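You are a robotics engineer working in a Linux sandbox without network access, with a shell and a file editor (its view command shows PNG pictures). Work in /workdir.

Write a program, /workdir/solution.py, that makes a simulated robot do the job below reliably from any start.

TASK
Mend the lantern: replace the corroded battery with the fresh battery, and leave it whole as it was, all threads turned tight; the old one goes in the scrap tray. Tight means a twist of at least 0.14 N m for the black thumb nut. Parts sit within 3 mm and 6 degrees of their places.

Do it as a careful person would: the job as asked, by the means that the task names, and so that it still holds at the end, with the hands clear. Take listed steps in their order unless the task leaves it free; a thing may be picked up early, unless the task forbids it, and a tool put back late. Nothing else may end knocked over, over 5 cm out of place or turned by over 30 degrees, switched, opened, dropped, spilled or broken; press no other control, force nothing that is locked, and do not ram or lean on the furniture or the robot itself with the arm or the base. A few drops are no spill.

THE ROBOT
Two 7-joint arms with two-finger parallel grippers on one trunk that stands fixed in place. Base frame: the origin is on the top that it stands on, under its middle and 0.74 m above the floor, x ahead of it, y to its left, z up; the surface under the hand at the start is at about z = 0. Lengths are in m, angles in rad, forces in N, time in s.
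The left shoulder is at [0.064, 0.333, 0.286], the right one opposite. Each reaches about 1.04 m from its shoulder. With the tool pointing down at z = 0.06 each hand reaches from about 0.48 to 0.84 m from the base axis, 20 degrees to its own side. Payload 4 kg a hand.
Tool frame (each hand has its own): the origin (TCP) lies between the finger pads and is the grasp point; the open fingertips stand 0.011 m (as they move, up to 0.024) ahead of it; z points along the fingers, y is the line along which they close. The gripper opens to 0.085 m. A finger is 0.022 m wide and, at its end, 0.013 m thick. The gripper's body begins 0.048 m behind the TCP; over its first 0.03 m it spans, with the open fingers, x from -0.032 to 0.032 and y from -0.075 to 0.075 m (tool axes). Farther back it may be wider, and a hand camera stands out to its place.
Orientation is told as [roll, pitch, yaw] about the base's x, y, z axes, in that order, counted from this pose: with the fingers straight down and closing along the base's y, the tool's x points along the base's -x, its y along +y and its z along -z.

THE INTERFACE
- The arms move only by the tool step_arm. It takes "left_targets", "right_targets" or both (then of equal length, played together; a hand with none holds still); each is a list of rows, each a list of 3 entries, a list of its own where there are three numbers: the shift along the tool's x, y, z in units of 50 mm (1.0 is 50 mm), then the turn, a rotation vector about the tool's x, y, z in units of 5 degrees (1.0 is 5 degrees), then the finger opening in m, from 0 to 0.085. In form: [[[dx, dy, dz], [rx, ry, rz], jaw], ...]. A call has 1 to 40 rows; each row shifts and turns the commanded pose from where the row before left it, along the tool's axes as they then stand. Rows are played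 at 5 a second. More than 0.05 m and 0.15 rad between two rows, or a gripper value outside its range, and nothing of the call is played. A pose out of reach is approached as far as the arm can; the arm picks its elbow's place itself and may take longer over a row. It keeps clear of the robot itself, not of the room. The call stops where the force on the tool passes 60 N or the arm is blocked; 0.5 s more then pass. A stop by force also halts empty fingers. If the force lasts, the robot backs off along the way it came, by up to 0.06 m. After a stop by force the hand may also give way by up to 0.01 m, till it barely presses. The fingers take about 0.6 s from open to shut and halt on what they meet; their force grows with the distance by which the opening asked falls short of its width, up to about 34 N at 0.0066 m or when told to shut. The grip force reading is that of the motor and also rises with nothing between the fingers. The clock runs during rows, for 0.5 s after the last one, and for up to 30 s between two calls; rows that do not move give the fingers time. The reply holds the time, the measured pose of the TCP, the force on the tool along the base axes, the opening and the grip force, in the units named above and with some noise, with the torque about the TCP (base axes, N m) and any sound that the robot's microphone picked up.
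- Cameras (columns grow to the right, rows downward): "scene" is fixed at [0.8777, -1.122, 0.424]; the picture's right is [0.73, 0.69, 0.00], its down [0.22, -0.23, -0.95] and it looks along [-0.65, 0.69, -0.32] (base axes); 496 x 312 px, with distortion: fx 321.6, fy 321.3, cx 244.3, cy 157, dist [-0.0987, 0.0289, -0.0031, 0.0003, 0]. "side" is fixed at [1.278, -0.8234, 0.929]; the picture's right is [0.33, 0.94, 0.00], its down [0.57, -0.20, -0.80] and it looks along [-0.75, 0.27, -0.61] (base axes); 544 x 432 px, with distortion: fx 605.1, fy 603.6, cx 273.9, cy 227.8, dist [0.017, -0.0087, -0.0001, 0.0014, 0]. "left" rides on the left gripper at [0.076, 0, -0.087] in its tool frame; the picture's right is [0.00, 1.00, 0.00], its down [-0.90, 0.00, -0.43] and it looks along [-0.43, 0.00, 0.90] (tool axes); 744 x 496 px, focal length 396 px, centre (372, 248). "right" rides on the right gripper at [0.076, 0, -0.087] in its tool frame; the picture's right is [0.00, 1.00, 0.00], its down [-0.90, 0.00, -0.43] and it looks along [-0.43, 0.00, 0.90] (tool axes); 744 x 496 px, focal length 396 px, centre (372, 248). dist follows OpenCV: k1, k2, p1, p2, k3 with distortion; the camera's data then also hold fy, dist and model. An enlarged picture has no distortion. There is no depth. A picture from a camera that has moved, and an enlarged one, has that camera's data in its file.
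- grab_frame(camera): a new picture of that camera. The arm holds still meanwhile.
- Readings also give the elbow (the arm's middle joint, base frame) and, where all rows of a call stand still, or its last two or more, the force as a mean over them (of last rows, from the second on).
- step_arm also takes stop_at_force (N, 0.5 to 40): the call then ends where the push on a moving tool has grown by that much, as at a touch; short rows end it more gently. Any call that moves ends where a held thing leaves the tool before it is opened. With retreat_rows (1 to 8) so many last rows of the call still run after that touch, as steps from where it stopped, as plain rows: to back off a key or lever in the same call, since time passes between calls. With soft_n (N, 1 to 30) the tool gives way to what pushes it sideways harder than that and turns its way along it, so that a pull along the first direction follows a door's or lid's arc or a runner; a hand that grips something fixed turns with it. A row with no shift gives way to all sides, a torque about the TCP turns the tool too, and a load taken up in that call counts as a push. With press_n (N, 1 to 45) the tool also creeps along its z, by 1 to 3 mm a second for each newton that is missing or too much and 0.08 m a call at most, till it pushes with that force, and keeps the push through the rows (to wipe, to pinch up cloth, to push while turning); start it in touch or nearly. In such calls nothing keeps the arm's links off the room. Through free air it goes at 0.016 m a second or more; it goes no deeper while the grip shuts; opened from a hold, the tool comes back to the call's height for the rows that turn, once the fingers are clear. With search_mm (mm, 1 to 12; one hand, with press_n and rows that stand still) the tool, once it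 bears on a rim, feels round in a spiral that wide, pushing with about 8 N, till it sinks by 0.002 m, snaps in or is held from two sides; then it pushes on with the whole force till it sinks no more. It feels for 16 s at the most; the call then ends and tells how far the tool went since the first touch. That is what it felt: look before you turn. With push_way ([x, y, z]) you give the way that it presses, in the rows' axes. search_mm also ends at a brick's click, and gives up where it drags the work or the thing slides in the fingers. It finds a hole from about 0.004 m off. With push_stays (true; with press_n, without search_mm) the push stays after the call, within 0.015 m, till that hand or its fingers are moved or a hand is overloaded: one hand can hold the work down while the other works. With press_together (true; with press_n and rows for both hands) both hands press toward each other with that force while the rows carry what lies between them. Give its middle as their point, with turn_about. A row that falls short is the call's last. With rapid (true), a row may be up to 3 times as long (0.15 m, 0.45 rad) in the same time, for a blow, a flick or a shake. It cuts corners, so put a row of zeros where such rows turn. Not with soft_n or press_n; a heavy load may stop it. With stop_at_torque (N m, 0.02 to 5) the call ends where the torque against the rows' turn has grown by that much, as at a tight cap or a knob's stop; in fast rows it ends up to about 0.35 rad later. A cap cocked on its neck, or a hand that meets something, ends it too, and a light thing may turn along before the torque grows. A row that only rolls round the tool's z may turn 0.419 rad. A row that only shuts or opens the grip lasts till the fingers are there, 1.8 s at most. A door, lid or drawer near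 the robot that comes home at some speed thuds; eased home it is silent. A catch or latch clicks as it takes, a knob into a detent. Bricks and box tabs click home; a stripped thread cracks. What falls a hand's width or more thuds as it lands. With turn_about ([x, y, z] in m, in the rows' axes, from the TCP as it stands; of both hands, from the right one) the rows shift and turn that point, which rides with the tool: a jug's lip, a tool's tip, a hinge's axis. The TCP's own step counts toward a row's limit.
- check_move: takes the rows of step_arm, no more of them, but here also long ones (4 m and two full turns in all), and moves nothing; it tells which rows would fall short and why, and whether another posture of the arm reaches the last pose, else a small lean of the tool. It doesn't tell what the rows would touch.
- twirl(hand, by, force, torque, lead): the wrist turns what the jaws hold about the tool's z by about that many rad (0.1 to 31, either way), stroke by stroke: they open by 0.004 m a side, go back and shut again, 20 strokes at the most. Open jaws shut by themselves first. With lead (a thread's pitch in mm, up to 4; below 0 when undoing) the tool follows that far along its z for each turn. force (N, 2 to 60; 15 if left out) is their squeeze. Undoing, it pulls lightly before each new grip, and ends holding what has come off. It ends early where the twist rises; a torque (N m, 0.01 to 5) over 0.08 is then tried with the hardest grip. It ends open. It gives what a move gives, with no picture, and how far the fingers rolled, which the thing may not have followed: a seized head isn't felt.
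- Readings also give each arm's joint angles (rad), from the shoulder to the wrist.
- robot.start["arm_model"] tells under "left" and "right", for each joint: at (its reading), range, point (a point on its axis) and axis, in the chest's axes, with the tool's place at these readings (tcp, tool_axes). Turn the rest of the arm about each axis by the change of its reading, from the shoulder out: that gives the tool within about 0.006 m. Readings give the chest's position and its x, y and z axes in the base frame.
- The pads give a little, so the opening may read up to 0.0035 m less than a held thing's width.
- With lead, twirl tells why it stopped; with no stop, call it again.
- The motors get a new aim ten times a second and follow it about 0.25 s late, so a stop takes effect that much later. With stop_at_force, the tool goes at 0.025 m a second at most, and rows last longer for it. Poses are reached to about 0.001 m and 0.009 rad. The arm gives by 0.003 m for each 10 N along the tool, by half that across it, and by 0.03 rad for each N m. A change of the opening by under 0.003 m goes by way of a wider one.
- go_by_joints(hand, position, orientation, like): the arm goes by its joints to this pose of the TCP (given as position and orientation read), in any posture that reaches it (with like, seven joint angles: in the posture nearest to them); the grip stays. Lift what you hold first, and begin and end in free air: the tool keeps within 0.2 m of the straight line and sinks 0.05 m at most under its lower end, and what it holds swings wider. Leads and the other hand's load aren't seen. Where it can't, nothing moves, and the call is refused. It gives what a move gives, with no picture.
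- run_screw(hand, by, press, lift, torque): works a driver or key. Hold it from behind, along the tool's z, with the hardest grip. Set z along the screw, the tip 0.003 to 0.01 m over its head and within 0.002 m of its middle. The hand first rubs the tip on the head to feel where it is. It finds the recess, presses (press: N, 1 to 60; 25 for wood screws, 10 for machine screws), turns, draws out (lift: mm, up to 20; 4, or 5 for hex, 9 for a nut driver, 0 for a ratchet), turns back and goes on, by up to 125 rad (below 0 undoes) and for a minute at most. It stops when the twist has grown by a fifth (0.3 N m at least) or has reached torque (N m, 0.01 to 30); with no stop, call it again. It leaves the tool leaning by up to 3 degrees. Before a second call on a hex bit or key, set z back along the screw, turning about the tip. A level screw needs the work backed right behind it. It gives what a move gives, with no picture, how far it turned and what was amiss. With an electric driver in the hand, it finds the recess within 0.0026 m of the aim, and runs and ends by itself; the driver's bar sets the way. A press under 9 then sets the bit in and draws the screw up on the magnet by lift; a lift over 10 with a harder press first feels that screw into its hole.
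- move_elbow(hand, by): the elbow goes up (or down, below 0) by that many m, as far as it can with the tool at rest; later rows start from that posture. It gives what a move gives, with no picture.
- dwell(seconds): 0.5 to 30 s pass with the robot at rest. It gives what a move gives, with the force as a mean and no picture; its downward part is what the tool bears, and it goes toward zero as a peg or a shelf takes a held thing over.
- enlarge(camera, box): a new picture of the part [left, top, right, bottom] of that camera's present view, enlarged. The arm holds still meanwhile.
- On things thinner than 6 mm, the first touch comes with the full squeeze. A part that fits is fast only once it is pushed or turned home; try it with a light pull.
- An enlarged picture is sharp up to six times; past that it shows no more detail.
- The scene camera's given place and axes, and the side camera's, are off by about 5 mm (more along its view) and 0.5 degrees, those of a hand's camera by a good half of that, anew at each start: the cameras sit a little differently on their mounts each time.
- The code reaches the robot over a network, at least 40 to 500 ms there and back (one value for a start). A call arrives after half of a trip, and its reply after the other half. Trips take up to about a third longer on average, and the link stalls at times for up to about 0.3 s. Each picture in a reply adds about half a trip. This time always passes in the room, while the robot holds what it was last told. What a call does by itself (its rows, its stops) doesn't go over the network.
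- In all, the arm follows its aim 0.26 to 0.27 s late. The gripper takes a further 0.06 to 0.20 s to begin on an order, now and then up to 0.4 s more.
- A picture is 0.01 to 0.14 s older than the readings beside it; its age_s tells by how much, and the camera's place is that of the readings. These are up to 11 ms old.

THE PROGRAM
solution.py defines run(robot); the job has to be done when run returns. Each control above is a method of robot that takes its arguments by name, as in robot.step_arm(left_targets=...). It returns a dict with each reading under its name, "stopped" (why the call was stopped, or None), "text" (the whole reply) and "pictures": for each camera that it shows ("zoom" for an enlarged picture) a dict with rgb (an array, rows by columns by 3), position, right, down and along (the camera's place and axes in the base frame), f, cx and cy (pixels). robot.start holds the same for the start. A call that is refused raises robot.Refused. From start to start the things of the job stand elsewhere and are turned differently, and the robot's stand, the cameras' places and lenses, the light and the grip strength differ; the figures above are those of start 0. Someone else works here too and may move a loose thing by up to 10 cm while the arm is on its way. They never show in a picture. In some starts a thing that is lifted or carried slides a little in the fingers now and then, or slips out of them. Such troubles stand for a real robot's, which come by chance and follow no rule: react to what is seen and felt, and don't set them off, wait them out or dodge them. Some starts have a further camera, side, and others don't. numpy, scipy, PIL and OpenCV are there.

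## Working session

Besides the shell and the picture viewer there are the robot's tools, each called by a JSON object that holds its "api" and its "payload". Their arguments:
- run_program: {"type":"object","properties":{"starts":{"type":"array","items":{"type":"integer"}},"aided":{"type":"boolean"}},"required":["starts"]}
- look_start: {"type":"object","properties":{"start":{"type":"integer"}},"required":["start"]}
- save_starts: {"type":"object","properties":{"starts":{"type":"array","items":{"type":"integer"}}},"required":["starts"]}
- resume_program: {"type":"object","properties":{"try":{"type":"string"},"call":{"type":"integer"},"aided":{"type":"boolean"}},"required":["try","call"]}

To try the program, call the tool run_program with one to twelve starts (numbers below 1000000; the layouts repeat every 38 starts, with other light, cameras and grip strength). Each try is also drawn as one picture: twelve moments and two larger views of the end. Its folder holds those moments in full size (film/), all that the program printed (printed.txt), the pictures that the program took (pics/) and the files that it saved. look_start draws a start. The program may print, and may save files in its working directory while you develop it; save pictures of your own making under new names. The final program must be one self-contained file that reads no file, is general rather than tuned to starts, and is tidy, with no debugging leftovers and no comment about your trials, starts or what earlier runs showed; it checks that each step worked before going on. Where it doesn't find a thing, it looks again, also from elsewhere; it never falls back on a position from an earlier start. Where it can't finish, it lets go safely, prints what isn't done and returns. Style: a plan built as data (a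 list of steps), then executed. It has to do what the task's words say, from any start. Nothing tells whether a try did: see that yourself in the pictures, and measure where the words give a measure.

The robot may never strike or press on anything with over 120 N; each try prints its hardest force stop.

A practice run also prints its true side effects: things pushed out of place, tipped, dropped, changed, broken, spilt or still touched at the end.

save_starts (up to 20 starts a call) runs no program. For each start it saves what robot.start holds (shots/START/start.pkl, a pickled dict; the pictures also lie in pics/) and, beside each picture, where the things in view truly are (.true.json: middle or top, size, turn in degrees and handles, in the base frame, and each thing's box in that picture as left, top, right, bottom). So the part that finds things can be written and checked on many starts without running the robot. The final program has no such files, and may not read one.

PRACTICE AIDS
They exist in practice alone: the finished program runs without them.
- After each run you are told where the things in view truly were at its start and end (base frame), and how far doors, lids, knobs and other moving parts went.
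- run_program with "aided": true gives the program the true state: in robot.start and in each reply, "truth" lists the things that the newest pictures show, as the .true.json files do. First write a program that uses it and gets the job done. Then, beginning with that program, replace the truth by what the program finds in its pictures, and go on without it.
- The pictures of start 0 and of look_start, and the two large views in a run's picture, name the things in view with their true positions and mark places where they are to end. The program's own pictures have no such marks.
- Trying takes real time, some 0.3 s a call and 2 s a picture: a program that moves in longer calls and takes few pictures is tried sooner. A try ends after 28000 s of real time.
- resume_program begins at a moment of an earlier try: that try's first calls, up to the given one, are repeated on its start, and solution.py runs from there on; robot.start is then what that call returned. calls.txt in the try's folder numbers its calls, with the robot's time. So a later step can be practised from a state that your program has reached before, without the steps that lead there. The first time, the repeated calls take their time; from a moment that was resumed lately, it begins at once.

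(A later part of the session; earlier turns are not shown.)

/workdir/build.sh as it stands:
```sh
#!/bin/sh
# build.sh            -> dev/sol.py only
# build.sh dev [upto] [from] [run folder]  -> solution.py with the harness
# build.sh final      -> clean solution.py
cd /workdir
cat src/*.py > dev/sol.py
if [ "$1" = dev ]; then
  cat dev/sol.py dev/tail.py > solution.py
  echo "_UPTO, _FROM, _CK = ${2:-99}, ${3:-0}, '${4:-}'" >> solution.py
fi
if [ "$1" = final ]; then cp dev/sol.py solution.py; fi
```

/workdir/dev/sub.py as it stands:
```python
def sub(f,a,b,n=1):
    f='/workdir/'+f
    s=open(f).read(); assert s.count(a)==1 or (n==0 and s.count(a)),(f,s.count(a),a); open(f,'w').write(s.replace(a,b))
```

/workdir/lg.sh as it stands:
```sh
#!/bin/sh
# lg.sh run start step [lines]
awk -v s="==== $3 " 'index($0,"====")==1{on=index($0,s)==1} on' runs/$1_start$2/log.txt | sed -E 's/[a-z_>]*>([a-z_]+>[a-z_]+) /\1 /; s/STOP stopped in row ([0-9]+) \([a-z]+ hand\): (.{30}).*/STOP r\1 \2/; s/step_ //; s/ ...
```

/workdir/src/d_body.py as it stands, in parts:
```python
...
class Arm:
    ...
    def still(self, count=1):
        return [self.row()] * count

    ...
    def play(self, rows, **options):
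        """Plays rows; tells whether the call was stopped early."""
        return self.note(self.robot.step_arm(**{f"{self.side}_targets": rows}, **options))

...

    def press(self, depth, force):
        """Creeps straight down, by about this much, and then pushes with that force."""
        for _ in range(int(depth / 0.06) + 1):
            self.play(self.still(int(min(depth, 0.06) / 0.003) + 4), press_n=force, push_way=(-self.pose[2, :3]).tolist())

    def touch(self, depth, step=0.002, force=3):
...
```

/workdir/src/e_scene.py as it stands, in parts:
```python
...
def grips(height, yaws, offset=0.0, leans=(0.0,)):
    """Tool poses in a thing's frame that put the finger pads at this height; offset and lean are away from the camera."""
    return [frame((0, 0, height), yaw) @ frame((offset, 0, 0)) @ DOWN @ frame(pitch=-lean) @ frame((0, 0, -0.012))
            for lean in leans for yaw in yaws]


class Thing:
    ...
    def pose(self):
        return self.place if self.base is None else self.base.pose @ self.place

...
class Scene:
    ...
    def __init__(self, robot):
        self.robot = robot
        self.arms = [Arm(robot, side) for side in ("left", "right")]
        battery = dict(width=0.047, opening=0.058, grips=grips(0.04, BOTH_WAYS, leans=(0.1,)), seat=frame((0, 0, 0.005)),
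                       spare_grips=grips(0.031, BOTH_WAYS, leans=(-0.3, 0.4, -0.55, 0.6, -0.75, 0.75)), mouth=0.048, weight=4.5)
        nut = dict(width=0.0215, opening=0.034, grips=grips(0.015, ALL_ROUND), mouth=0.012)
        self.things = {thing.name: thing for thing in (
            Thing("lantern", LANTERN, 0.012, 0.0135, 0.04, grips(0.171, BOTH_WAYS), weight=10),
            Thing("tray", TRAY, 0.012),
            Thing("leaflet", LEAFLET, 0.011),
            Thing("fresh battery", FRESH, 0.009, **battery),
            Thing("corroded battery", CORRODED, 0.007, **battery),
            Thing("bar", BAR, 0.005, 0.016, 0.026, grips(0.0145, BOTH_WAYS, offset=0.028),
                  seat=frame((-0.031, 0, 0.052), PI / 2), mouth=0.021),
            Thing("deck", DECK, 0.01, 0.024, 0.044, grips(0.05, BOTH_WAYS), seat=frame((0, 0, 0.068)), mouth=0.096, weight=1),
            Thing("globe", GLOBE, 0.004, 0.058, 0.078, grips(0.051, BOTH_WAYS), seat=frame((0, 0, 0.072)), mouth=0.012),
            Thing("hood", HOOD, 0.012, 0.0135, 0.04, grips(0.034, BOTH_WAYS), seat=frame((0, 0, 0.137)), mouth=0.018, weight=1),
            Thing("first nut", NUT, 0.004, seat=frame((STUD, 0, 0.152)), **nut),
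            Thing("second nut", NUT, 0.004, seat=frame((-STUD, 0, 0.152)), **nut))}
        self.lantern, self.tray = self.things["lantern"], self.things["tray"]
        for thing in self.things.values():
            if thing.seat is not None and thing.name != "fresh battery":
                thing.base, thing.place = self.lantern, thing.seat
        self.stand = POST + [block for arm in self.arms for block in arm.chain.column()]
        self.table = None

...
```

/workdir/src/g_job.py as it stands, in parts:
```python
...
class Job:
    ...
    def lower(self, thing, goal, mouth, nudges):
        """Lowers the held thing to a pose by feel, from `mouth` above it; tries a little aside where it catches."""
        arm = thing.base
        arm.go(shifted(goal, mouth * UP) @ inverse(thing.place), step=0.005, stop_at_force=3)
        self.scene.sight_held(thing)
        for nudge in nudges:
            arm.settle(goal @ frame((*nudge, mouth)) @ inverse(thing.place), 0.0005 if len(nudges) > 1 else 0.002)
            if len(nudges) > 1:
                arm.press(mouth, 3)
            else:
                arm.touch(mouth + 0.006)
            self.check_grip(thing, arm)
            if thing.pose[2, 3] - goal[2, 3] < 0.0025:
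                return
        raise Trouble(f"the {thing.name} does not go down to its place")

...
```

```bash
cd /workdir; python - <<'EOF'
import json
for l in open('/workdir/runs/023_start0/log.jsonl'):
    c=json.loads(l)
    if c['n'] in(349,): print({k:v for k,v in c['args'].items() if 'targets' not in k},len(c['args']['right_targets']),[x for x in c['reply']['text'].splitlines() if not x.startswith(('left','truth'))][-6:])
EOF
./lg.sh 023 0 4 60 | tail -42; for s in 6 7 8 9 10; do ./lg.sh 023 0 $s | grep -E "sight|held|====|release>grip|touch|take>g"; done
```

```text
{'press_n': 3, 'push_way': [0.09983341664682815, -0.0, 0.9950041652780258]} 20 ['right_finger_force: 30.5', 'right_joint angles: [-0.251, 0.358, 0.223, 2.37, -0.407, 0.459, -1.154]', 'right_elbow: [0.2021, -0.3725, 0.678]', "right joints allow a turn about the tool's z of: [2.793, -6.109]", 'chest position: [0.0, 0.0002, 0.2858]', 'chest axes: [[1.0, 0.0, -0.0001], [0.0, 1.0, 0.0001], [0.0001, -0.0001, 1.0]]']
  64 t206 r unscrew>regrip (0.2886 -0.4697 0.1796) y1.70 w0.0325 F(-0.5 0.2 0.3)
  65 t210 r take>unscrew (0.2884 -0.4698 0.1806) y-1.37 w0.0220 F(-2.6 -1.3 3.3)
  66 t211 r unscrew>on_thread (0.2880 -0.4686 0.1805) y-1.38 w0.0220 F(-0.9 -1.7 -3.0)
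  67 t215 r unscrew>regrip (0.2876 -0.4695 0.1816) y1.98 w0.0318 F(0.0 -0.7 0.5)
  68 t219 r take>unscrew (0.2894 -0.4702 0.1817) y-1.10 w0.0211 F(-1.4 -1.4 0.1)
  69 t221 r unscrew>on_thread (0.2894 -0.4701 0.1817) y-1.10 w0.0211 F(-1.6 -2.1 0.2)
  70 t222 r unscrew>on_thread (0.2884 -0.4691 0.1819) y-1.10 w0.0211 F(-0.1 -0.0 -5.5)
  71 t226 r unscrew>regrip (0.2872 -0.4700 0.1815) y2.06 w0.0322 F(0.4 0.0 0.3)
  72 t230 r take>unscrew (0.2875 -0.4705 0.1812) y-1.01 w0.0213 F(-1.1 -1.9 0.2)
  73 t232 r unscrew>on_thread (0.2869 -0.4699 0.1812) y-1.02 w0.0213 F(0.2 -1.1 -2.5)
  74 t234 r unscrew>on_thread (0.2877 -0.4693 0.1819) y-1.02 w0.0213 F(0.3 0.6 -6.7)
  75 t238 r unscrew>regrip (0.2884 -0.4703 0.1809) y2.05 w0.0322 F(0.6 0.3 -0.3)
  76 t242 r take>unscrew (0.2878 -0.4706 0.1814) y-1.02 w0.0212 F(0.4 -1.6 2.3)
  77 t244 r unscrew>on_thread (0.2873 -0.4702 0.1814) y-1.03 w0.0212 F(0.2 -0.5 -2.8)
  78 t248 r unscrew>regrip (0.2885 -0.4691 0.1814) y2.01 w0.0321 F(0.6 -0.4 0.5)
  79 t252 r take>unscrew (0.2878 -0.4703 0.1819) y-1.06 w0.0219 F(-0.6 -0.0 3.0)
  80 t253 r unscrew>on_thread (0.2877 -0.4702 0.1820) y-1.06 w0.0219 F(0.4 0.7 -5.6)
  81 t258 r unscrew>regrip (0.2888 -0.4675 0.1827) y2.05 w0.0319 F(-0.7 -0.3 0.6)
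  82 t262 r take>unscrew (0.2889 -0.4685 0.1829) y-1.03 w0.0215 F(-1.4 -0.5 0.2)
  83 t263 r unscrew>on_thread (0.2889 -0.4685 0.1829) y-1.03 w0.0215 F(-0.1 0.1 0.3)
  84 t265 r unscrew>on_thread (0.2888 -0.4684 0.1830) y-1.03 w0.0215 F(0.3 0.6 -5.8)
  85 t269 r unscrew>regrip (0.2879 -0.4686 0.1826) y2.04 w0.0320 F(0.6 0.2 -0.5)
  86 t273 r take>unscrew (0.2868 -0.4694 0.1830) y-1.04 w0.0221 F(-2.6 -0.8 3.0)
  87 t275 r unscrew>on_thread (0.2873 -0.4689 0.1834) y-1.04 w0.0221 F(-0.8 -0.8 -4.7)
  88 t279 r unscrew>regrip (0.2887 -0.4692 0.1827) y1.99 w0.0319 F(0.5 0.8 0.2)
  89 t283 r take>unscrew (0.2889 -0.4700 0.1831) y-1.08 w0.0219 F(1.1 -1.5 2.9)
  90 t285 r unscrew>on_thread (0.2879 -0.4692 0.1830) y-1.09 w0.0219 F(0.1 -0.9 -2.8)
  91 t289 r unscrew>regrip (0.2886 -0.4693 0.1842) y1.94 w0.0321 F(-0.6 -0.3 0.5)
  92 t293 r take>unscrew (0.2882 -0.4693 0.1847) y-1.15 w0.0217 F(-0.8 0.1 0.2)
  93 t294 r unscrew>on_thread (0.2883 -0.4692 0.1847) y-1.15 w0.0217 F(-1.8 -2.0 0.5)
  94 t296 r unscrew>on_thread (0.2882 -0.4691 0.1849) y-1.15 w0.0217 F(0.3 0.1 -5.7)
  95 t300 r unscrew>regrip (0.2892 -0.4694 0.1836) y1.96 w0.0320 F(0.4 0.0 0.6)
  96 t304 r take>unscrew (0.2884 -0.4699 0.1838) y-1.12 w0.0218 F(-1.7 -1.6 0.2)
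  97 t306 r unscrew>on_thread (0.2881 -0.4690 0.1836) y-1.13 w0.0218 F(-0.7 -0.7 -3.6)
  98 t310 r unscrew>regrip (0.2877 -0.4686 0.1832) y1.93 w0.0321 F(-0.1 0.8 -0.3)
  99 t314 r take>unscrew (0.2886 -0.4688 0.1840) y-1.15 w0.0212 F(0.6 -0.9 0.2)
 100 t315 r unscrew>on_thread (0.2887 -0.4687 0.1849) y-1.15 w0.0212 F(0.3 0.0 -0.0)
 101 t317 r unscrew>on_thread (0.2891 -0.4695 0.1859) y-1.15 w0.0212 F(-0.5 0.2 -0.3)
 102 t318 r unscrew>on_thread (0.2886 -0.4702 0.1876) y-1.15 w0.0212 F(-0.2 -0.0 -0.1)
 103 t320 r unscrew>grip (0.2886 -0.4702 0.1875) y-1.15 w0.0212 F(0.2 0.1 0.1)
 104 t321 r take>go (0.2896 -0.4686 0.1990) y-1.15 w0.0212 F(-0.4 -0.2 -0.1)
 105 t324 r take>go (0.2864 -0.4698 0.2869) y-1.15 w0.0212 F(0.2 0.8 0.4)
==== 6 take off the hood (call 182)
       sight lantern True good 91/92 doubt 0.1 ERR(-1.0 -1.1 -0.0) 0.5 tilt 0/0.0
       sight hood True good 91/92 doubt 0.1 ERR(0.0 -0.1 -0.0) 0.5 tilt 0/0.0
       sight lantern True good 87/93 doubt 0.1 ERR(-1.0 -1.0 -0.0) 0.5 tilt 0/0.0
       sight hood True good 87/93 doubt 0.1 ERR(-0.0 -0.0 -0.0) 0.5 tilt 0/0.0
       sight lantern True good 98/104 doubt 0.1 ERR(-1.0 -1.0 -0.0) 0.5 tilt 0/0.0
       sight hood True good 98/104 doubt 0.1 ERR(0.0 0.0 -0.0) 0.5 tilt 0/0.0
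 197 t555 r take>grip (0.3202 -0.4159 0.1827) y-2.00 w0.0136 F(0.1 -0.1 -0.0)
 198 t557 r take>go (0.3207 -0.4151 0.2016) y-2.00 w0.0136 F(0.4 -0.1 -1.6)
 199 t559 r take>go (0.3204 -0.4162 0.2832) y-2.00 w0.0136 F(0.8 -0.4 -0.5)
       held hood True good 49/55 doubt 0.1 ERR(-0.4 -0.3 0.5) 0.2 tilt 0/0.2 in hand [ 0.2  0.4 45.7]
       held hood True good 53/62 doubt 0.1 ERR(-0.2 -1.0 -0.2) 0.3 tilt 0/0.4 in hand [ 0.3  1.  49.6]
       held hood True good 49/59 doubt 0.1 ERR(-0.7 -1.3 0.6) 0.3 tilt 0/0.2 in hand [ 0.4  0.9 49.5]
 205 t572 r lower>touch (0.5852 -0.3543 0.0496) y3.10 w0.0139 F(-0.4 0.4 0.5) STOP r8 the force on the tool changed 
 206 t574 r release>grip (0.5851 -0.3530 0.0497) y3.10 w0.0399 F(-0.0 -0.2 0.2)
==== 7 take off the globe (call 208)
       sight lantern True good 168/216 doubt 0.1 ERR(-0.3 -1.3 -0.0) 0.5 tilt 0/0.0
       sight globe True good 94/146 doubt 0.1 ERR(-0.4 -0.3 -0.0) 0.0 tilt 0/0.0
       sight lantern True good 207/270 doubt 0.1 ERR(-0.0 -1.2 -0.0) 0.5 tilt 0/0.0
       sight globe True good 136/200 doubt 0.1 ERR(-0.2 -0.3 -0.0) 0.0 tilt 0/0.0
       sight lantern True good 188/282 doubt 0.0 ERR(0.1 -1.9 -0.0) 0.5 tilt 0/0.0
       sight globe True good 141/214 doubt 0.1 ERR(-0.0 -1.0 0.0) 0.0 tilt 0/0.0
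 219 t600 r take>grip (0.3210 -0.4168 0.1349) y-1.85 w0.0571 F(0.0 0.0 0.2)
 220 t601 r take>go (0.3212 -0.4175 0.1469) y-1.85 w0.0571 F(0.2 0.7 -0.2)
 221 t604 r take>go (0.3234 -0.4171 0.2514) y-1.85 w0.0571 F(0.1 0.3 -0.6)
       held globe True good 133/150 doubt 0.2 ERR(-0.5 -0.8 0.7) 0.0 tilt 0/0.1 in hand [ 0.2 -0.  62.7]
       held globe True good 132/149 doubt 0.1 ERR(-1.0 -0.9 0.6) 0.0 tilt 0/0.1 in hand [ 0.8  0.7 62.4]
       held globe True good 133/152 doubt 0.2 ERR(-4.4 1.0 -1.2) 0.0 tilt 0/1.8 in hand [-3.   0.7 64.1]
 228 t620 r lower>touch (0.4619 -0.4546 0.0635) y2.84 w0.0571 F(0.3 -0.1 0.1) STOP r9 the force on the tool changed 
 229 t621 r release>grip (0.4622 -0.4546 0.0634) y2.84 w0.0781 F(-0.0 0.1 0.2)
==== 8 take off the deck (call 231)
       sight lantern True good 70/70 doubt 0.1 ERR(0.1 -0.9 -0.0) 0.5 tilt 0/0.0
       sight deck True good 70/70 doubt 0.1 ERR(0.1 -0.9 -0.0) 0.5 tilt 0/0.0
       sight lantern True good 53/53 doubt 0.1 ERR(0.4 -0.8 -0.0) 0.5 tilt 0/0.0
       sight deck True good 53/53 doubt 0.1 ERR(0.4 -0.8 -0.0) 0.5 tilt 0/0.0
       sight lantern True good 45/47 doubt 0.1 ERR(0.5 -0.9 -0.0) 0.4 tilt 0/0.0
       sight deck True good 45/47 doubt 0.1 ERR(0.5 -0.9 -0.0) 0.4 tilt 0/0.0
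 241 t645 r take>grip (0.3217 -0.4166 0.1298) y-2.00 w0.0240 F(0.0 0.0 0.3)
 242 t650 r take>go (0.3215 -0.4166 0.2258) y-2.00 w0.0240 F(-0.3 0.3 -0.4)
 243 t652 r take>go (0.3203 -0.4158 0.2498) y-2.00 w0.0240 F(0.6 0.1 -0.7)
       held deck True good 37/46 doubt 0.3 ERR(-0.2 -0.8 -0.4) 0.4 tilt 0/0.1 in hand [-0.1  0.  62.2]
       held deck True good 46/46 doubt 0.1 ERR(0.3 -0.4 0.1) 0.6 tilt 0/0.1 in hand [ 0.4 -0.3 61.5]
       held deck True good 46/46 doubt 0.1 ERR(0.3 -0.3 1.0) -0.5 tilt 0/0.1 in hand [ 0.7 -0.4 61.4]
 252 t672 r lower>touch (0.1108 0.1195 0.0617) y-0.88 w0.0240 F(-0.6 -0.1 -0.4) STOP r8 the force on the tool changed 
 253 t674 r release>grip (0.1115 0.1190 0.0620) y-0.88 w0.0434 F(0.0 0.3 0.1)
==== 9 see which way the battery lies (call 255)
       sight lantern True good 151/173 doubt 0.1 ERR(-0.4 0.0 -0.0) 0.3 tilt 0/0.0
==== 10 take out the bar (call 259)
       sight lantern True good 152/165 doubt 0.1 ERR(-0.1 -0.6 -0.0) 0.5 tilt 0/0.0
       sight bar True good 35/35 doubt 0.3 ERR(-0.3 -0.4 -0.0) 0.4F tilt 0/0.0
       sight lantern True good 192/219 doubt 0.0 ERR(-0.0 -0.8 -0.0) 0.5 tilt 0/0.0
       sight bar True good 71/71 doubt 0.1 ERR(-0.4 -0.5 0.0) 0.4F tilt 0/0.0
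       sight lantern True good 161/199 doubt 0.0 ERR(-0.0 -0.9 0.0) 0.5 tilt 0/0.0
       sight bar True good 72/72 doubt 0.1 ERR(-0.5 -0.6 0.0) 0.4F tilt 0/0.0
 271 t715 r take>grip (0.3083 -0.3761 0.0785) y2.71 w0.0159 F(-0.1 0.1 -0.0)
 272 t717 r take>go (0.3086 -0.3754 0.0996) y2.71 w0.0159 F(0.9 0.0 0.3)
 273 t721 r take>go (0.3071 -0.3751 0.2512) y2.71 w0.0159 F(-0.5 0.2 -0.1)
       held bar True good 44/46 doubt 0.1 ERR(-0.1 -0.7 0.4) -0.6F tilt 0/0.2 in hand [28.8  0.8 26.7]
       held bar True good 46/46 doubt 0.1 ERR(-0.3 -0.5 0.1) -0.3F tilt 0/0.7 in hand [28.4  0.8 26.6]
       held bar True good 46/46 doubt 0.1 ERR(-0.5 -1.0 0.3) -0.3F tilt 1/0.9 in hand [28.1  0.6 26.9]
 280 t733 r lower>touch (0.4051 -0.2827 0.0264) y-3.01 w0.0159 F(0.2 -0.7 -0.1) STOP r8 the force on the tool changed 
 281 t734 r release>grip (0.4051 -0.2826 0.0264) y-3.01 w0.0264 F(0.0 -0.1 0.1)
```

```bash
cd /workdir; for s in 0 8 2 6; do echo == $s; grep -h "  held" runs/023_start$s/log.txt | sed -E 's/ +held //; s/True good//; s/doubt [0-9.]+//; s/in hand//' | awk '{k=$1; if(k!=p) n=0; n++; p=k; if(n<=3) print}' | cut -c1-95 | grep -vE "^(deck|bar|lantern)"; done; ./lg.sh 023 2 11 45;  ./lg.sh 023 6 11 24
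```

```text
== 0
first nut  29/29  ERR(-0.2 -0.7 -1.4) 0.0 tilt 0/1.8  [-0.9  0.1 28.3]
first nut  27/30  ERR(-1.3 -0.2 -0.9) 0.0 tilt 2/0.9  [-1.1  0.5 28.5]
first nut  28/30  ERR(-1.9 0.4 -1.4) 0.0 tilt 3/0.3  [-1.1  0.8 28.8]
second nut  22/31  ERR(-0.7 0.2 1.0) 0.0 tilt 0/3.7  [-0.9 -0.1 26.4]
second nut  26/30  ERR(0.0 -0.7 0.7) 0.0 tilt 3/1.2  [-1.4  0.4 26.9]
second nut  29/30  ERR(-1.0 -0.6 0.1) 0.0 tilt 4/1.0  [-1.6  0.7 27.6]
hood  49/55  ERR(-0.4 -0.3 0.5) 0.2 tilt 0/0.2  [ 0.2  0.4 45.7]
hood  53/62  ERR(-0.2 -1.0 -0.2) 0.3 tilt 0/0.4  [ 0.3  1.  49.6]
hood  49/59  ERR(-0.7 -1.3 0.6) 0.3 tilt 0/0.2  [ 0.4  0.9 49.5]
globe  133/150  ERR(-0.5 -0.8 0.7) 0.0 tilt 0/0.1  [ 0.2 -0.  62.7]
globe  132/149  ERR(-1.0 -0.9 0.6) 0.0 tilt 0/0.1  [ 0.8  0.7 62.4]
globe  133/152  ERR(-4.4 1.0 -1.2) 0.0 tilt 0/1.8  [-3.   0.7 64.1]
corroded battery  65/88  ERR(0.5 0.2 -0.2) 0.2 tilt 0/0.5  [ 7.1  0.  52.7]
corroded battery  61/89  ERR(0.4 -0.5 -0.2) -0.1 tilt 1/0.4  [ 7.2  0.5 52.6]
corroded battery  63/88  ERR(1.0 -0.7 0.5) -0.5 tilt 1/0.5  [ 7.4  0.5 52.5]
fresh battery  106/108  ERR(-2.0 -1.3 -0.5) 0.2 tilt 0/0.1  [ 4.3  0.5 52.4]
fresh battery  108/108  ERR(-0.3 0.8 -0.1) 0.2 tilt 0/0.2  [ 5.   0.4 52. ]
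fresh battery  89/107  ERR(-0.1 0.9 0.2) 0.3 tilt 0/0.2  [ 5.4  0.4 51.9]
== 8
first nut  25/29  ERR(-0.2 -0.4 -2.0) 0.0 tilt 0/1.5  [-0.5 -0.1 28.1]
first nut  27/28  ERR(-1.3 0.2 -0.4) 0.0 tilt 1/1.3  [-1.4 -0.1 26.8]
first nut  28/29  ERR(-2.1 0.3 -0.8) 0.0 tilt 3/0.6  [-1.4 -0.1 27.2]
second nut  24/30  ERR(-1.0 0.2 -0.9) 0.0 tilt 0/3.5  [-1.  -0.3 27.4]
second nut  30/30  ERR(-1.2 0.0 -0.5) 0.0 tilt 3/0.2  [-1.6 -0.4 27.1]
second nut  30/31  ERR(-0.8 -0.3 -0.6) 0.0 tilt 3/0.8  [-1.9 -0.1 27.8]
hood  44/53  ERR(-0.4 0.3 0.1) -0.1F tilt 0/0.1  [ 0.8 -0.  45.9]
hood  47/54  ERR(-0.2 0.4 0.4) 0.3F tilt 0/0.3  [ 0.3 -0.5 45.5]
hood  45/53  ERR(-1.3 -0.3 0.2) -0.2F tilt 0/0.4  [ 0.5 -0.5 45.1]
globe  119/149  ERR(-1.3 0.2 0.6) 0.0F tilt 0/0.1  [ 0.5  0.7 63.1]
globe  105/156  ERR(1.6 -3.9 -1.3) 0.0F tilt 0/1.9  [-2.4  0.1 64.4]
globe  126/157  ERR(-0.1 -2.6 -0.8) 0.0F tilt 2/0.2  [-2.3 -0.  64.9]
corroded battery  105/107  ERR(-1.5 0.4 -0.7) -0.6 tilt 0/0.1  [ 3.3  0.3 53.2]
corroded battery  104/106  ERR(-1.6 0.2 -0.0) 0.4 tilt 0/0.3  [ 2.9  0.  52.2]
corroded battery  102/107  ERR(-2.1 0.4 -0.6) 0.0 tilt 0/0.4  [ 3.4 -0.1 53.6]
fresh battery  48/78  ERR(-0.5 -0.1 0.6) 0.6 tilt 0/0.8  [11.7  0.1 40. ]
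fresh battery  46/77  ERR(-1.4 -0.8 0.7) 0.7 tilt 1/0.9  [12.8  0.4 40.1]
fresh battery  47/77  ERR(-1.1 -0.1 -0.5) 0.6 tilt 0/0.7  [12.9  0.2 40.7]
== 2
first nut  22/30  ERR(-1.9 0.3 0.4) 0.0 tilt 0/4.2  [-1.3 -0.3 27.3]
first nut  26/30  ERR(0.7 0.1 1.6) 0.0 tilt 5/2.6  [-2.2 -0.2 26.5]
first nut  27/30  ERR(-0.4 0.3 2.0) 0.0 tilt 8/0.5  [-3.3 -0.2 24. ]
second nut  24/30  ERR(-0.6 0.0 -0.9) 0.0 tilt 0/2.5  [-0.6 -0.3 29.1]
second nut  25/28  ERR(-1.6 0.1 -0.3) 0.0 tilt 3/1.0  [-1.8 -0.1 26. ]
second nut  30/30  ERR(-1.9 0.5 -0.2) 0.0 tilt 5/0.5  [-2.1  0.4 26.1]
hood  43/54  ERR(-0.3 -0.5 0.1) 0.1F tilt 0/0.1  [ 0.1  0.5 47. ]
hood  49/57  ERR(-0.1 -0.6 0.6) -0.3F tilt 1/0.3  [-0.   0.6 47.6]
hood  43/55  ERR(0.1 -0.4 0.5) 0.2F tilt 0/0.1  [ 0.3  0.5 46.9]
globe  128/150  ERR(-0.2 0.3 0.2) 0.0F tilt 0/0.2  [ 0.1  0.2 63. ]
globe  122/151  ERR(-1.6 -0.2 0.7) 0.0F tilt 0/0.4  [-0.7  0.3 62.9]
globe  123/153  ERR(-4.4 0.0 -0.9) 0.0F tilt 0/1.6  [-4.3  0.1 64.3]
corroded battery  100/107  ERR(-0.1 1.4 -1.1) -0.5 tilt 0/0.5  [ 3.9  0.3 53.6]
corroded battery  104/106  ERR(-1.8 0.1 -0.0) 0.0 tilt 1/0.2  [ 2.6 -0.  53.5]
corroded battery  97/108  ERR(-2.4 0.6 -0.1) -0.4 tilt 0/0.2  [ 3.  -0.1 53.2]
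fresh battery  76/86  ERR(-1.3 1.4 0.5) -0.2 tilt 0/0.5  [12.7  0.  41.8]
fresh battery  77/86  ERR(0.7 -1.2 0.2) 0.2 tilt 0/0.2  [13.1 -0.6 41.3]
fresh battery  75/86  ERR(1.0 -1.8 0.6) -0.2 tilt 0/0.1  [12.8 -0.6 41.5]
== 6
first nut  26/30  ERR(1.2 -0.1 -2.0) 0.0 tilt 0/1.1  [ 1.   0.  29.5]
first nut  28/30  ERR(-1.1 0.8 -2.4) 0.0 tilt 1/0.4  [ 1.5  0.  30.1]
first nut  28/30  ERR(-0.7 0.3 -1.8) 0.0 tilt 1/0.3  [ 1.6 -0.1 30.1]
second nut  29/31  ERR(-0.3 0.2 -0.1) 0.0 tilt 1/3.2  [-0.8  0.  29.4]
second nut  30/30  ERR(-1.0 -0.1 -1.3) 0.0 tilt 2/0.0  [-0.9  0.2 30.3]
second nut  30/30  ERR(-1.2 -0.4 -1.5) 0.0 tilt 2/0.1  [-1.1  0.3 30.2]
hood  40/53  ERR(0.8 -0.0 0.2) 0.5F tilt 0/0.1  [-1.1  0.2 45.6]
hood  43/53  ERR(0.4 -0.1 -0.1) 0.2F tilt 0/0.4  [-1.6  0.1 45.5]
hood  43/53  ERR(0.2 -0.7 0.5) 0.3F tilt 0/0.3  [-1.6 -0.1 45.5]
globe  111/149  ERR(-0.5 0.2 0.5) 0.0F tilt 0/0.0  [ 0.  -0.2 62.8]
globe  110/153  ERR(-2.2 2.8 -0.9) 0.0F tilt 0/2.0  [-3.4 -0.4 64.3]
globe  112/153  ERR(-1.3 2.1 -0.6) 0.0F tilt 2/0.2  [-4.  -0.3 64.3]
corroded battery  92/104  ERR(-0.9 0.6 0.3) 0.4 tilt 0/0.2  [ 4.1  0.2 56.7]
corroded battery  99/105  ERR(-0.9 -0.1 0.2) 0.0 tilt 0/0.1  [ 4.3  0.2 56.7]
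corroded battery  98/107  ERR(-0.9 -0.4 -0.8) -0.4 tilt 0/0.6  [ 4.2  0.1 57.9]
fresh battery  106/106  ERR(0.2 0.7 -1.0) 0.1 tilt 0/0.2  [ 4.1 -0.2 52.3]
fresh battery  105/106  ERR(-0.7 0.2 -0.6) -0.0 tilt 0/0.2  [ 4.2 -0.  52.5]
fresh battery  91/106  ERR(-0.4 0.3 -0.3) -0.0 tilt 0/0.5  [ 4.2 -0.2 52.2]
==== 11 scrap the corroded battery (call 258)
 259 t671 J r move>swing (0.3609 -0.2969 0.2503) y1.74 w0.0264 F(0.2 0.1 0.0) cpu2.2
 260 t672 r reach_for>grip (0.3610 -0.2967 0.2503) y1.74 w0.0583 F(-0.1 0.0 -0.0)
       sight lantern True good 118/137 doubt 0.3 ERR(-1.1 -0.1 0.0) 0.3 tilt 0/0.0
       sight corroded battery True good 65/67 doubt 0.2 ERR(-1.3 0.7 0.0) -0.5 tilt 0/0.0
 262 t680 r reach_for>go (0.3614 -0.2970 0.0920) y1.74 w0.0583 F(0.6 -0.5 -0.4)
       sight lantern True good 78/108 doubt 0.2 ERR(-0.7 0.1 0.0) 0.2 tilt 0/0.0
       sight corroded battery True good 57/68 doubt 0.1 ERR(-0.9 1.2 0.0) -0.3 tilt 0/0.0
 264 t683 r reach_for>go (0.3626 -0.2971 0.0573) y1.74 w0.0583 F(0.0 -0.2 0.3) STOP r9 the force on the tool changed 
!!!! TROUBLE the hand was stopped on its way [('scrap', 1442), ('bring', 1319), ('take', 1246), ('reach_for', 1228), ('go', 625)]
 265 t684 l recover>grip (0.2330 0.2114 0.3999) y2.54 w0.0852 F(0.1 0.2 0.0)
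 266 t685 r recover>grip (0.3626 -0.2973 0.0570) y1.74 w0.0681 F(-0.3 -0.3 -0.8)
 267 t694 r recover (0.3613 -0.2982 0.2467) y1.74 w0.0678 F(-0.2 -0.1 -7.7)
==== 11 scrap the corroded battery (call 267)
 268 t696 r move>go (0.3606 -0.2966 0.2507) y1.74 w0.0678 F(0.9 0.5 -8.0) cpu1.6
 269 t698 r reach_for>grip (0.3607 -0.2967 0.2530) y1.74 w0.0577 F(-0.0 0.1 -0.1) | heard: thud
       sight lantern True good 121/137 doubt 0.2 ERR(-1.4 -0.4 0.0) -0.6 tilt 0/0.0
       sight corroded battery True good 63/67 doubt 0.2 ERR(-0.8 0.2 0.0) -0.3 tilt 0/0.0
 271 t706 r reach_for>go (0.3613 -0.2990 0.0929) y1.73 w0.0577 F(-0.3 0.0 0.0)
       sight lantern True good 81/109 doubt 0.2 ERR(-1.1 0.3 0.0) -0.5 tilt 0/0.0
       sight corroded battery True good 62/71 doubt 0.2 ERR(-0.4 0.8 0.0) -0.2 tilt 0/0.0
 273 t707 r reach_for>settle (0.3627 -0.2985 0.0921) y1.72 w0.0577 F(-0.3 0.1 -0.9)
 274 t710 r reach_for>go (0.3629 -0.2977 0.0575) y1.72 w0.0577 F(-0.8 -0.1 0.4) STOP r9 the force on the tool changed 
!!!! TROUBLE the hand was stopped on its way [('scrap', 1442), ('bring', 1319), ('take', 1246), ('reach_for', 1228), ('go', 625)]
 275 t711 l recover>grip (0.2330 0.2114 0.3999) y2.54 w0.0852 F(-0.3 0.2 -0.1)
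 276 t712 r recover>grip (0.3631 -0.2979 0.0573) y1.72 w0.0676 F(0.1 -0.1 -0.5)
 277 t721 r recover (0.3631 -0.2971 0.2480) y1.72 w0.0676 F(-0.4 0.9 -6.6)
==== 11 scrap the corroded battery (call 277)
 278 t724 r move>go (0.3627 -0.2980 0.2500) y1.72 w0.0676 F(1.2 -0.1 -7.2) cpu1.9
 279 t725 r reach_for>grip (0.3631 -0.2982 0.2520) y1.73 w0.0577 F(-0.0 -0.2 -0.1) | heard: thud
       sight lantern True good 125/138 doubt 0.2 ERR(-0.3 -2.3 0.0) 0.1 tilt 0/0.0
       sight corroded battery True good 65/68 doubt 0.2 ERR(-1.6 0.3 0.0) -0.4 tilt 0/0.0
 281 t733 r reach_for>go (0.3624 -0.2951 0.0921) y1.75 w0.0577 F(0.1 -0.2 0.8)
       sight lantern True good 83/107 doubt 0.1 ERR(-0.1 -1.8 0.0) -0.0 tilt 0/0.0
       sight corroded battery True good 61/70 doubt 0.1 ERR(-1.3 1.1 0.0) -0.3 tilt 0/0.0
 283 t734 r reach_for>settle (0.3618 -0.2936 0.0924) y1.76 w0.0577 F(0.5 -0.9 -0.4)
 284 t737 r reach_for>go (0.3623 -0.2947 0.0575) y1.76 w0.0577 F(-0.3 0.0 0.3)
       sight lantern True good 75/98 doubt 0.1 ERR(0.3 -2.0 0.0) -0.2 tilt 0/0.0
       sight corroded battery True good 60/68 doubt 0.1 ERR(-0.9 1.1 0.0) -0.5 tilt 0/0.0
 286 t738 r take>grip (0.3620 -0.2947 0.0576) y1.76 w0.0469 F(-0.7 -0.1 0.5)
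 287 t741 r take>go (0.3627 -0.2944 0.1059) y1.76 w0.0469 F(0.0 0.3 -4.7)
 288 t745 r take>go (0.3606 -0.2951 0.2506) y1.76 w0.0469 F(0.0 0.5 -4.1)
       held corroded battery True good 100/107 doubt 0.2 ERR(-0.1 1.4 -1.1) -0.5 tilt 0/0.5 in hand [ 3.9  0.3 53.6]
 290 t750 J r move>swing (0.6433 -0.5110 0.2316) y2.14 w0.0469 F(0.4 0.1 -4.5)
       sight tray True good 61/64 doubt 0.2 ERR(-0.8 -0.8 0.0) -0.1 tilt 0/0.0
==== 11 scrap the corroded battery (call 303)
 304 t910 J r move>swing (0.3423 -0.2826 0.2497) y2.38 w0.0262 F(1.2 0.3 0.3) cpu1.2
 305 t911 r reach_for>grip (0.3420 -0.2825 0.2498) y2.38 w0.0585 F(-0.1 0.1 0.0)
       sight lantern True good 100/136 doubt 0.3 ERR(0.6 -0.8 0.0) 0.4F tilt 0/0.0
       sight corroded battery True good 67/67 doubt 0.2 ERR(-0.6 0.0 0.0) 0.5 tilt 0/0.0
 307 t919 r reach_for>go (0.3427 -0.2823 0.0924) y2.38 w0.0585 F(-0.1 0.1 0.4)
       sight lantern True good 93/114 doubt 0.1 ERR(0.8 -0.7 0.0) 0.5F tilt 0/0.0
       sight corroded battery True good 67/73 doubt 0.1 ERR(-0.4 0.2 0.0) 0.7 tilt 0/0.0
 309 t921 r reach_for>settle (0.3413 -0.2826 0.0928) y2.38 w0.0585 F(0.1 0.1 -0.2)
 310 t924 r reach_for>go (0.3418 -0.2841 0.0565) y2.39 w0.0585 F(0.2 -0.4 -0.5) STOP r9 the force on the tool changed 
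!!!! TROUBLE the hand was stopped on its way [('scrap', 1442), ('bring', 1319), ('take', 1246), ('reach_for', 1228), ('go', 625)]
 311 t925 l recover>grip (0.2333 0.2120 0.3997) y2.55 w0.0854 F(-0.1 -0.2 0.1)
 312 t927 r recover>grip (0.3419 -0.2843 0.0563) y2.39 w0.0675 F(0.1 -0.5 -0.4)
 313 t936 r recover (0.3417 -0.2832 0.2465) y2.39 w0.0675 F(0.3 -0.6 -6.9)
==== 11 scrap the corroded battery (call 313)
 314 t938 r move>go (0.3418 -0.2831 0.2501) y2.39 w0.0675 F(0.8 -0.3 -7.0) cpu1.2
 315 t940 r reach_for>grip (0.3419 -0.2821 0.2528) y2.39 w0.0574 F(-0.1 -0.1 -0.6) | heard: thud
       sight lantern True good 133/138 doubt 0.2 ERR(1.7 -1.1 0.0) 0.0F tilt 0/0.0
       sight corroded battery True good 66/68 doubt 0.2 ERR(-0.5 0.0 0.0) 0.2 tilt 0/0.0
 317 t949 r reach_for>go (0.3397 -0.2797 0.0898) y2.37 w0.0574 F(0.1 -0.9 1.4)
       sight lantern True good 79/106 doubt 0.1 ERR(1.7 -1.1 0.0) 0.0F tilt 0/0.0
       sight corroded battery True good 60/67 doubt 0.1 ERR(-0.5 0.2 0.0) 0.4 tilt 0/0.0
 319 t950 r reach_for>settle (0.3405 -0.2819 0.0922) y2.38 w0.0574 F(0.0 0.0 -0.3)
 320 t953 r reach_for>go (0.3398 -0.2820 0.0579) y2.38 w0.0574 F(-1.4 -0.2 -0.4)
```

```bash
cd /workdir/dev && python - <<'EOF'
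from sub import sub
sub('src/d_body.py','''    def press(self, depth, force):
        """Creeps straight down, by about this much, and then pushes with that force."""
        for _ in range(int(depth / 0.06) + 1):
            self.play(self.still(int(min(depth, 0.06) / 0.003) + 4), press_n=force, push_way=(-self.pose[2, :3]).tolist())
''','''    def press(self, depth, force=3):
        """Creeps straight down, without the scatter of a move, till it sinks no more or has gone this far."""
        lowest, before = self.pose[2, 3] - depth, np.inf
        while lowest < self.pose[2, 3] < before - 0.002:
            before = self.pose[2, 3]
            self.play(self.still(10), press_n=force, push_way=(-self.pose[2, :3]).tolist())
''')
sub('src/g_job.py','arm.press(mouth, 3)','arm.press(mouth + 0.003)')
sub('src/e_scene.py','opening=0.058, grips=grips(0.04,','opening=0.056, grips=grips(0.042,')
EOF
cd ..; ./build.sh dev 2
```

```text
(no output)
```

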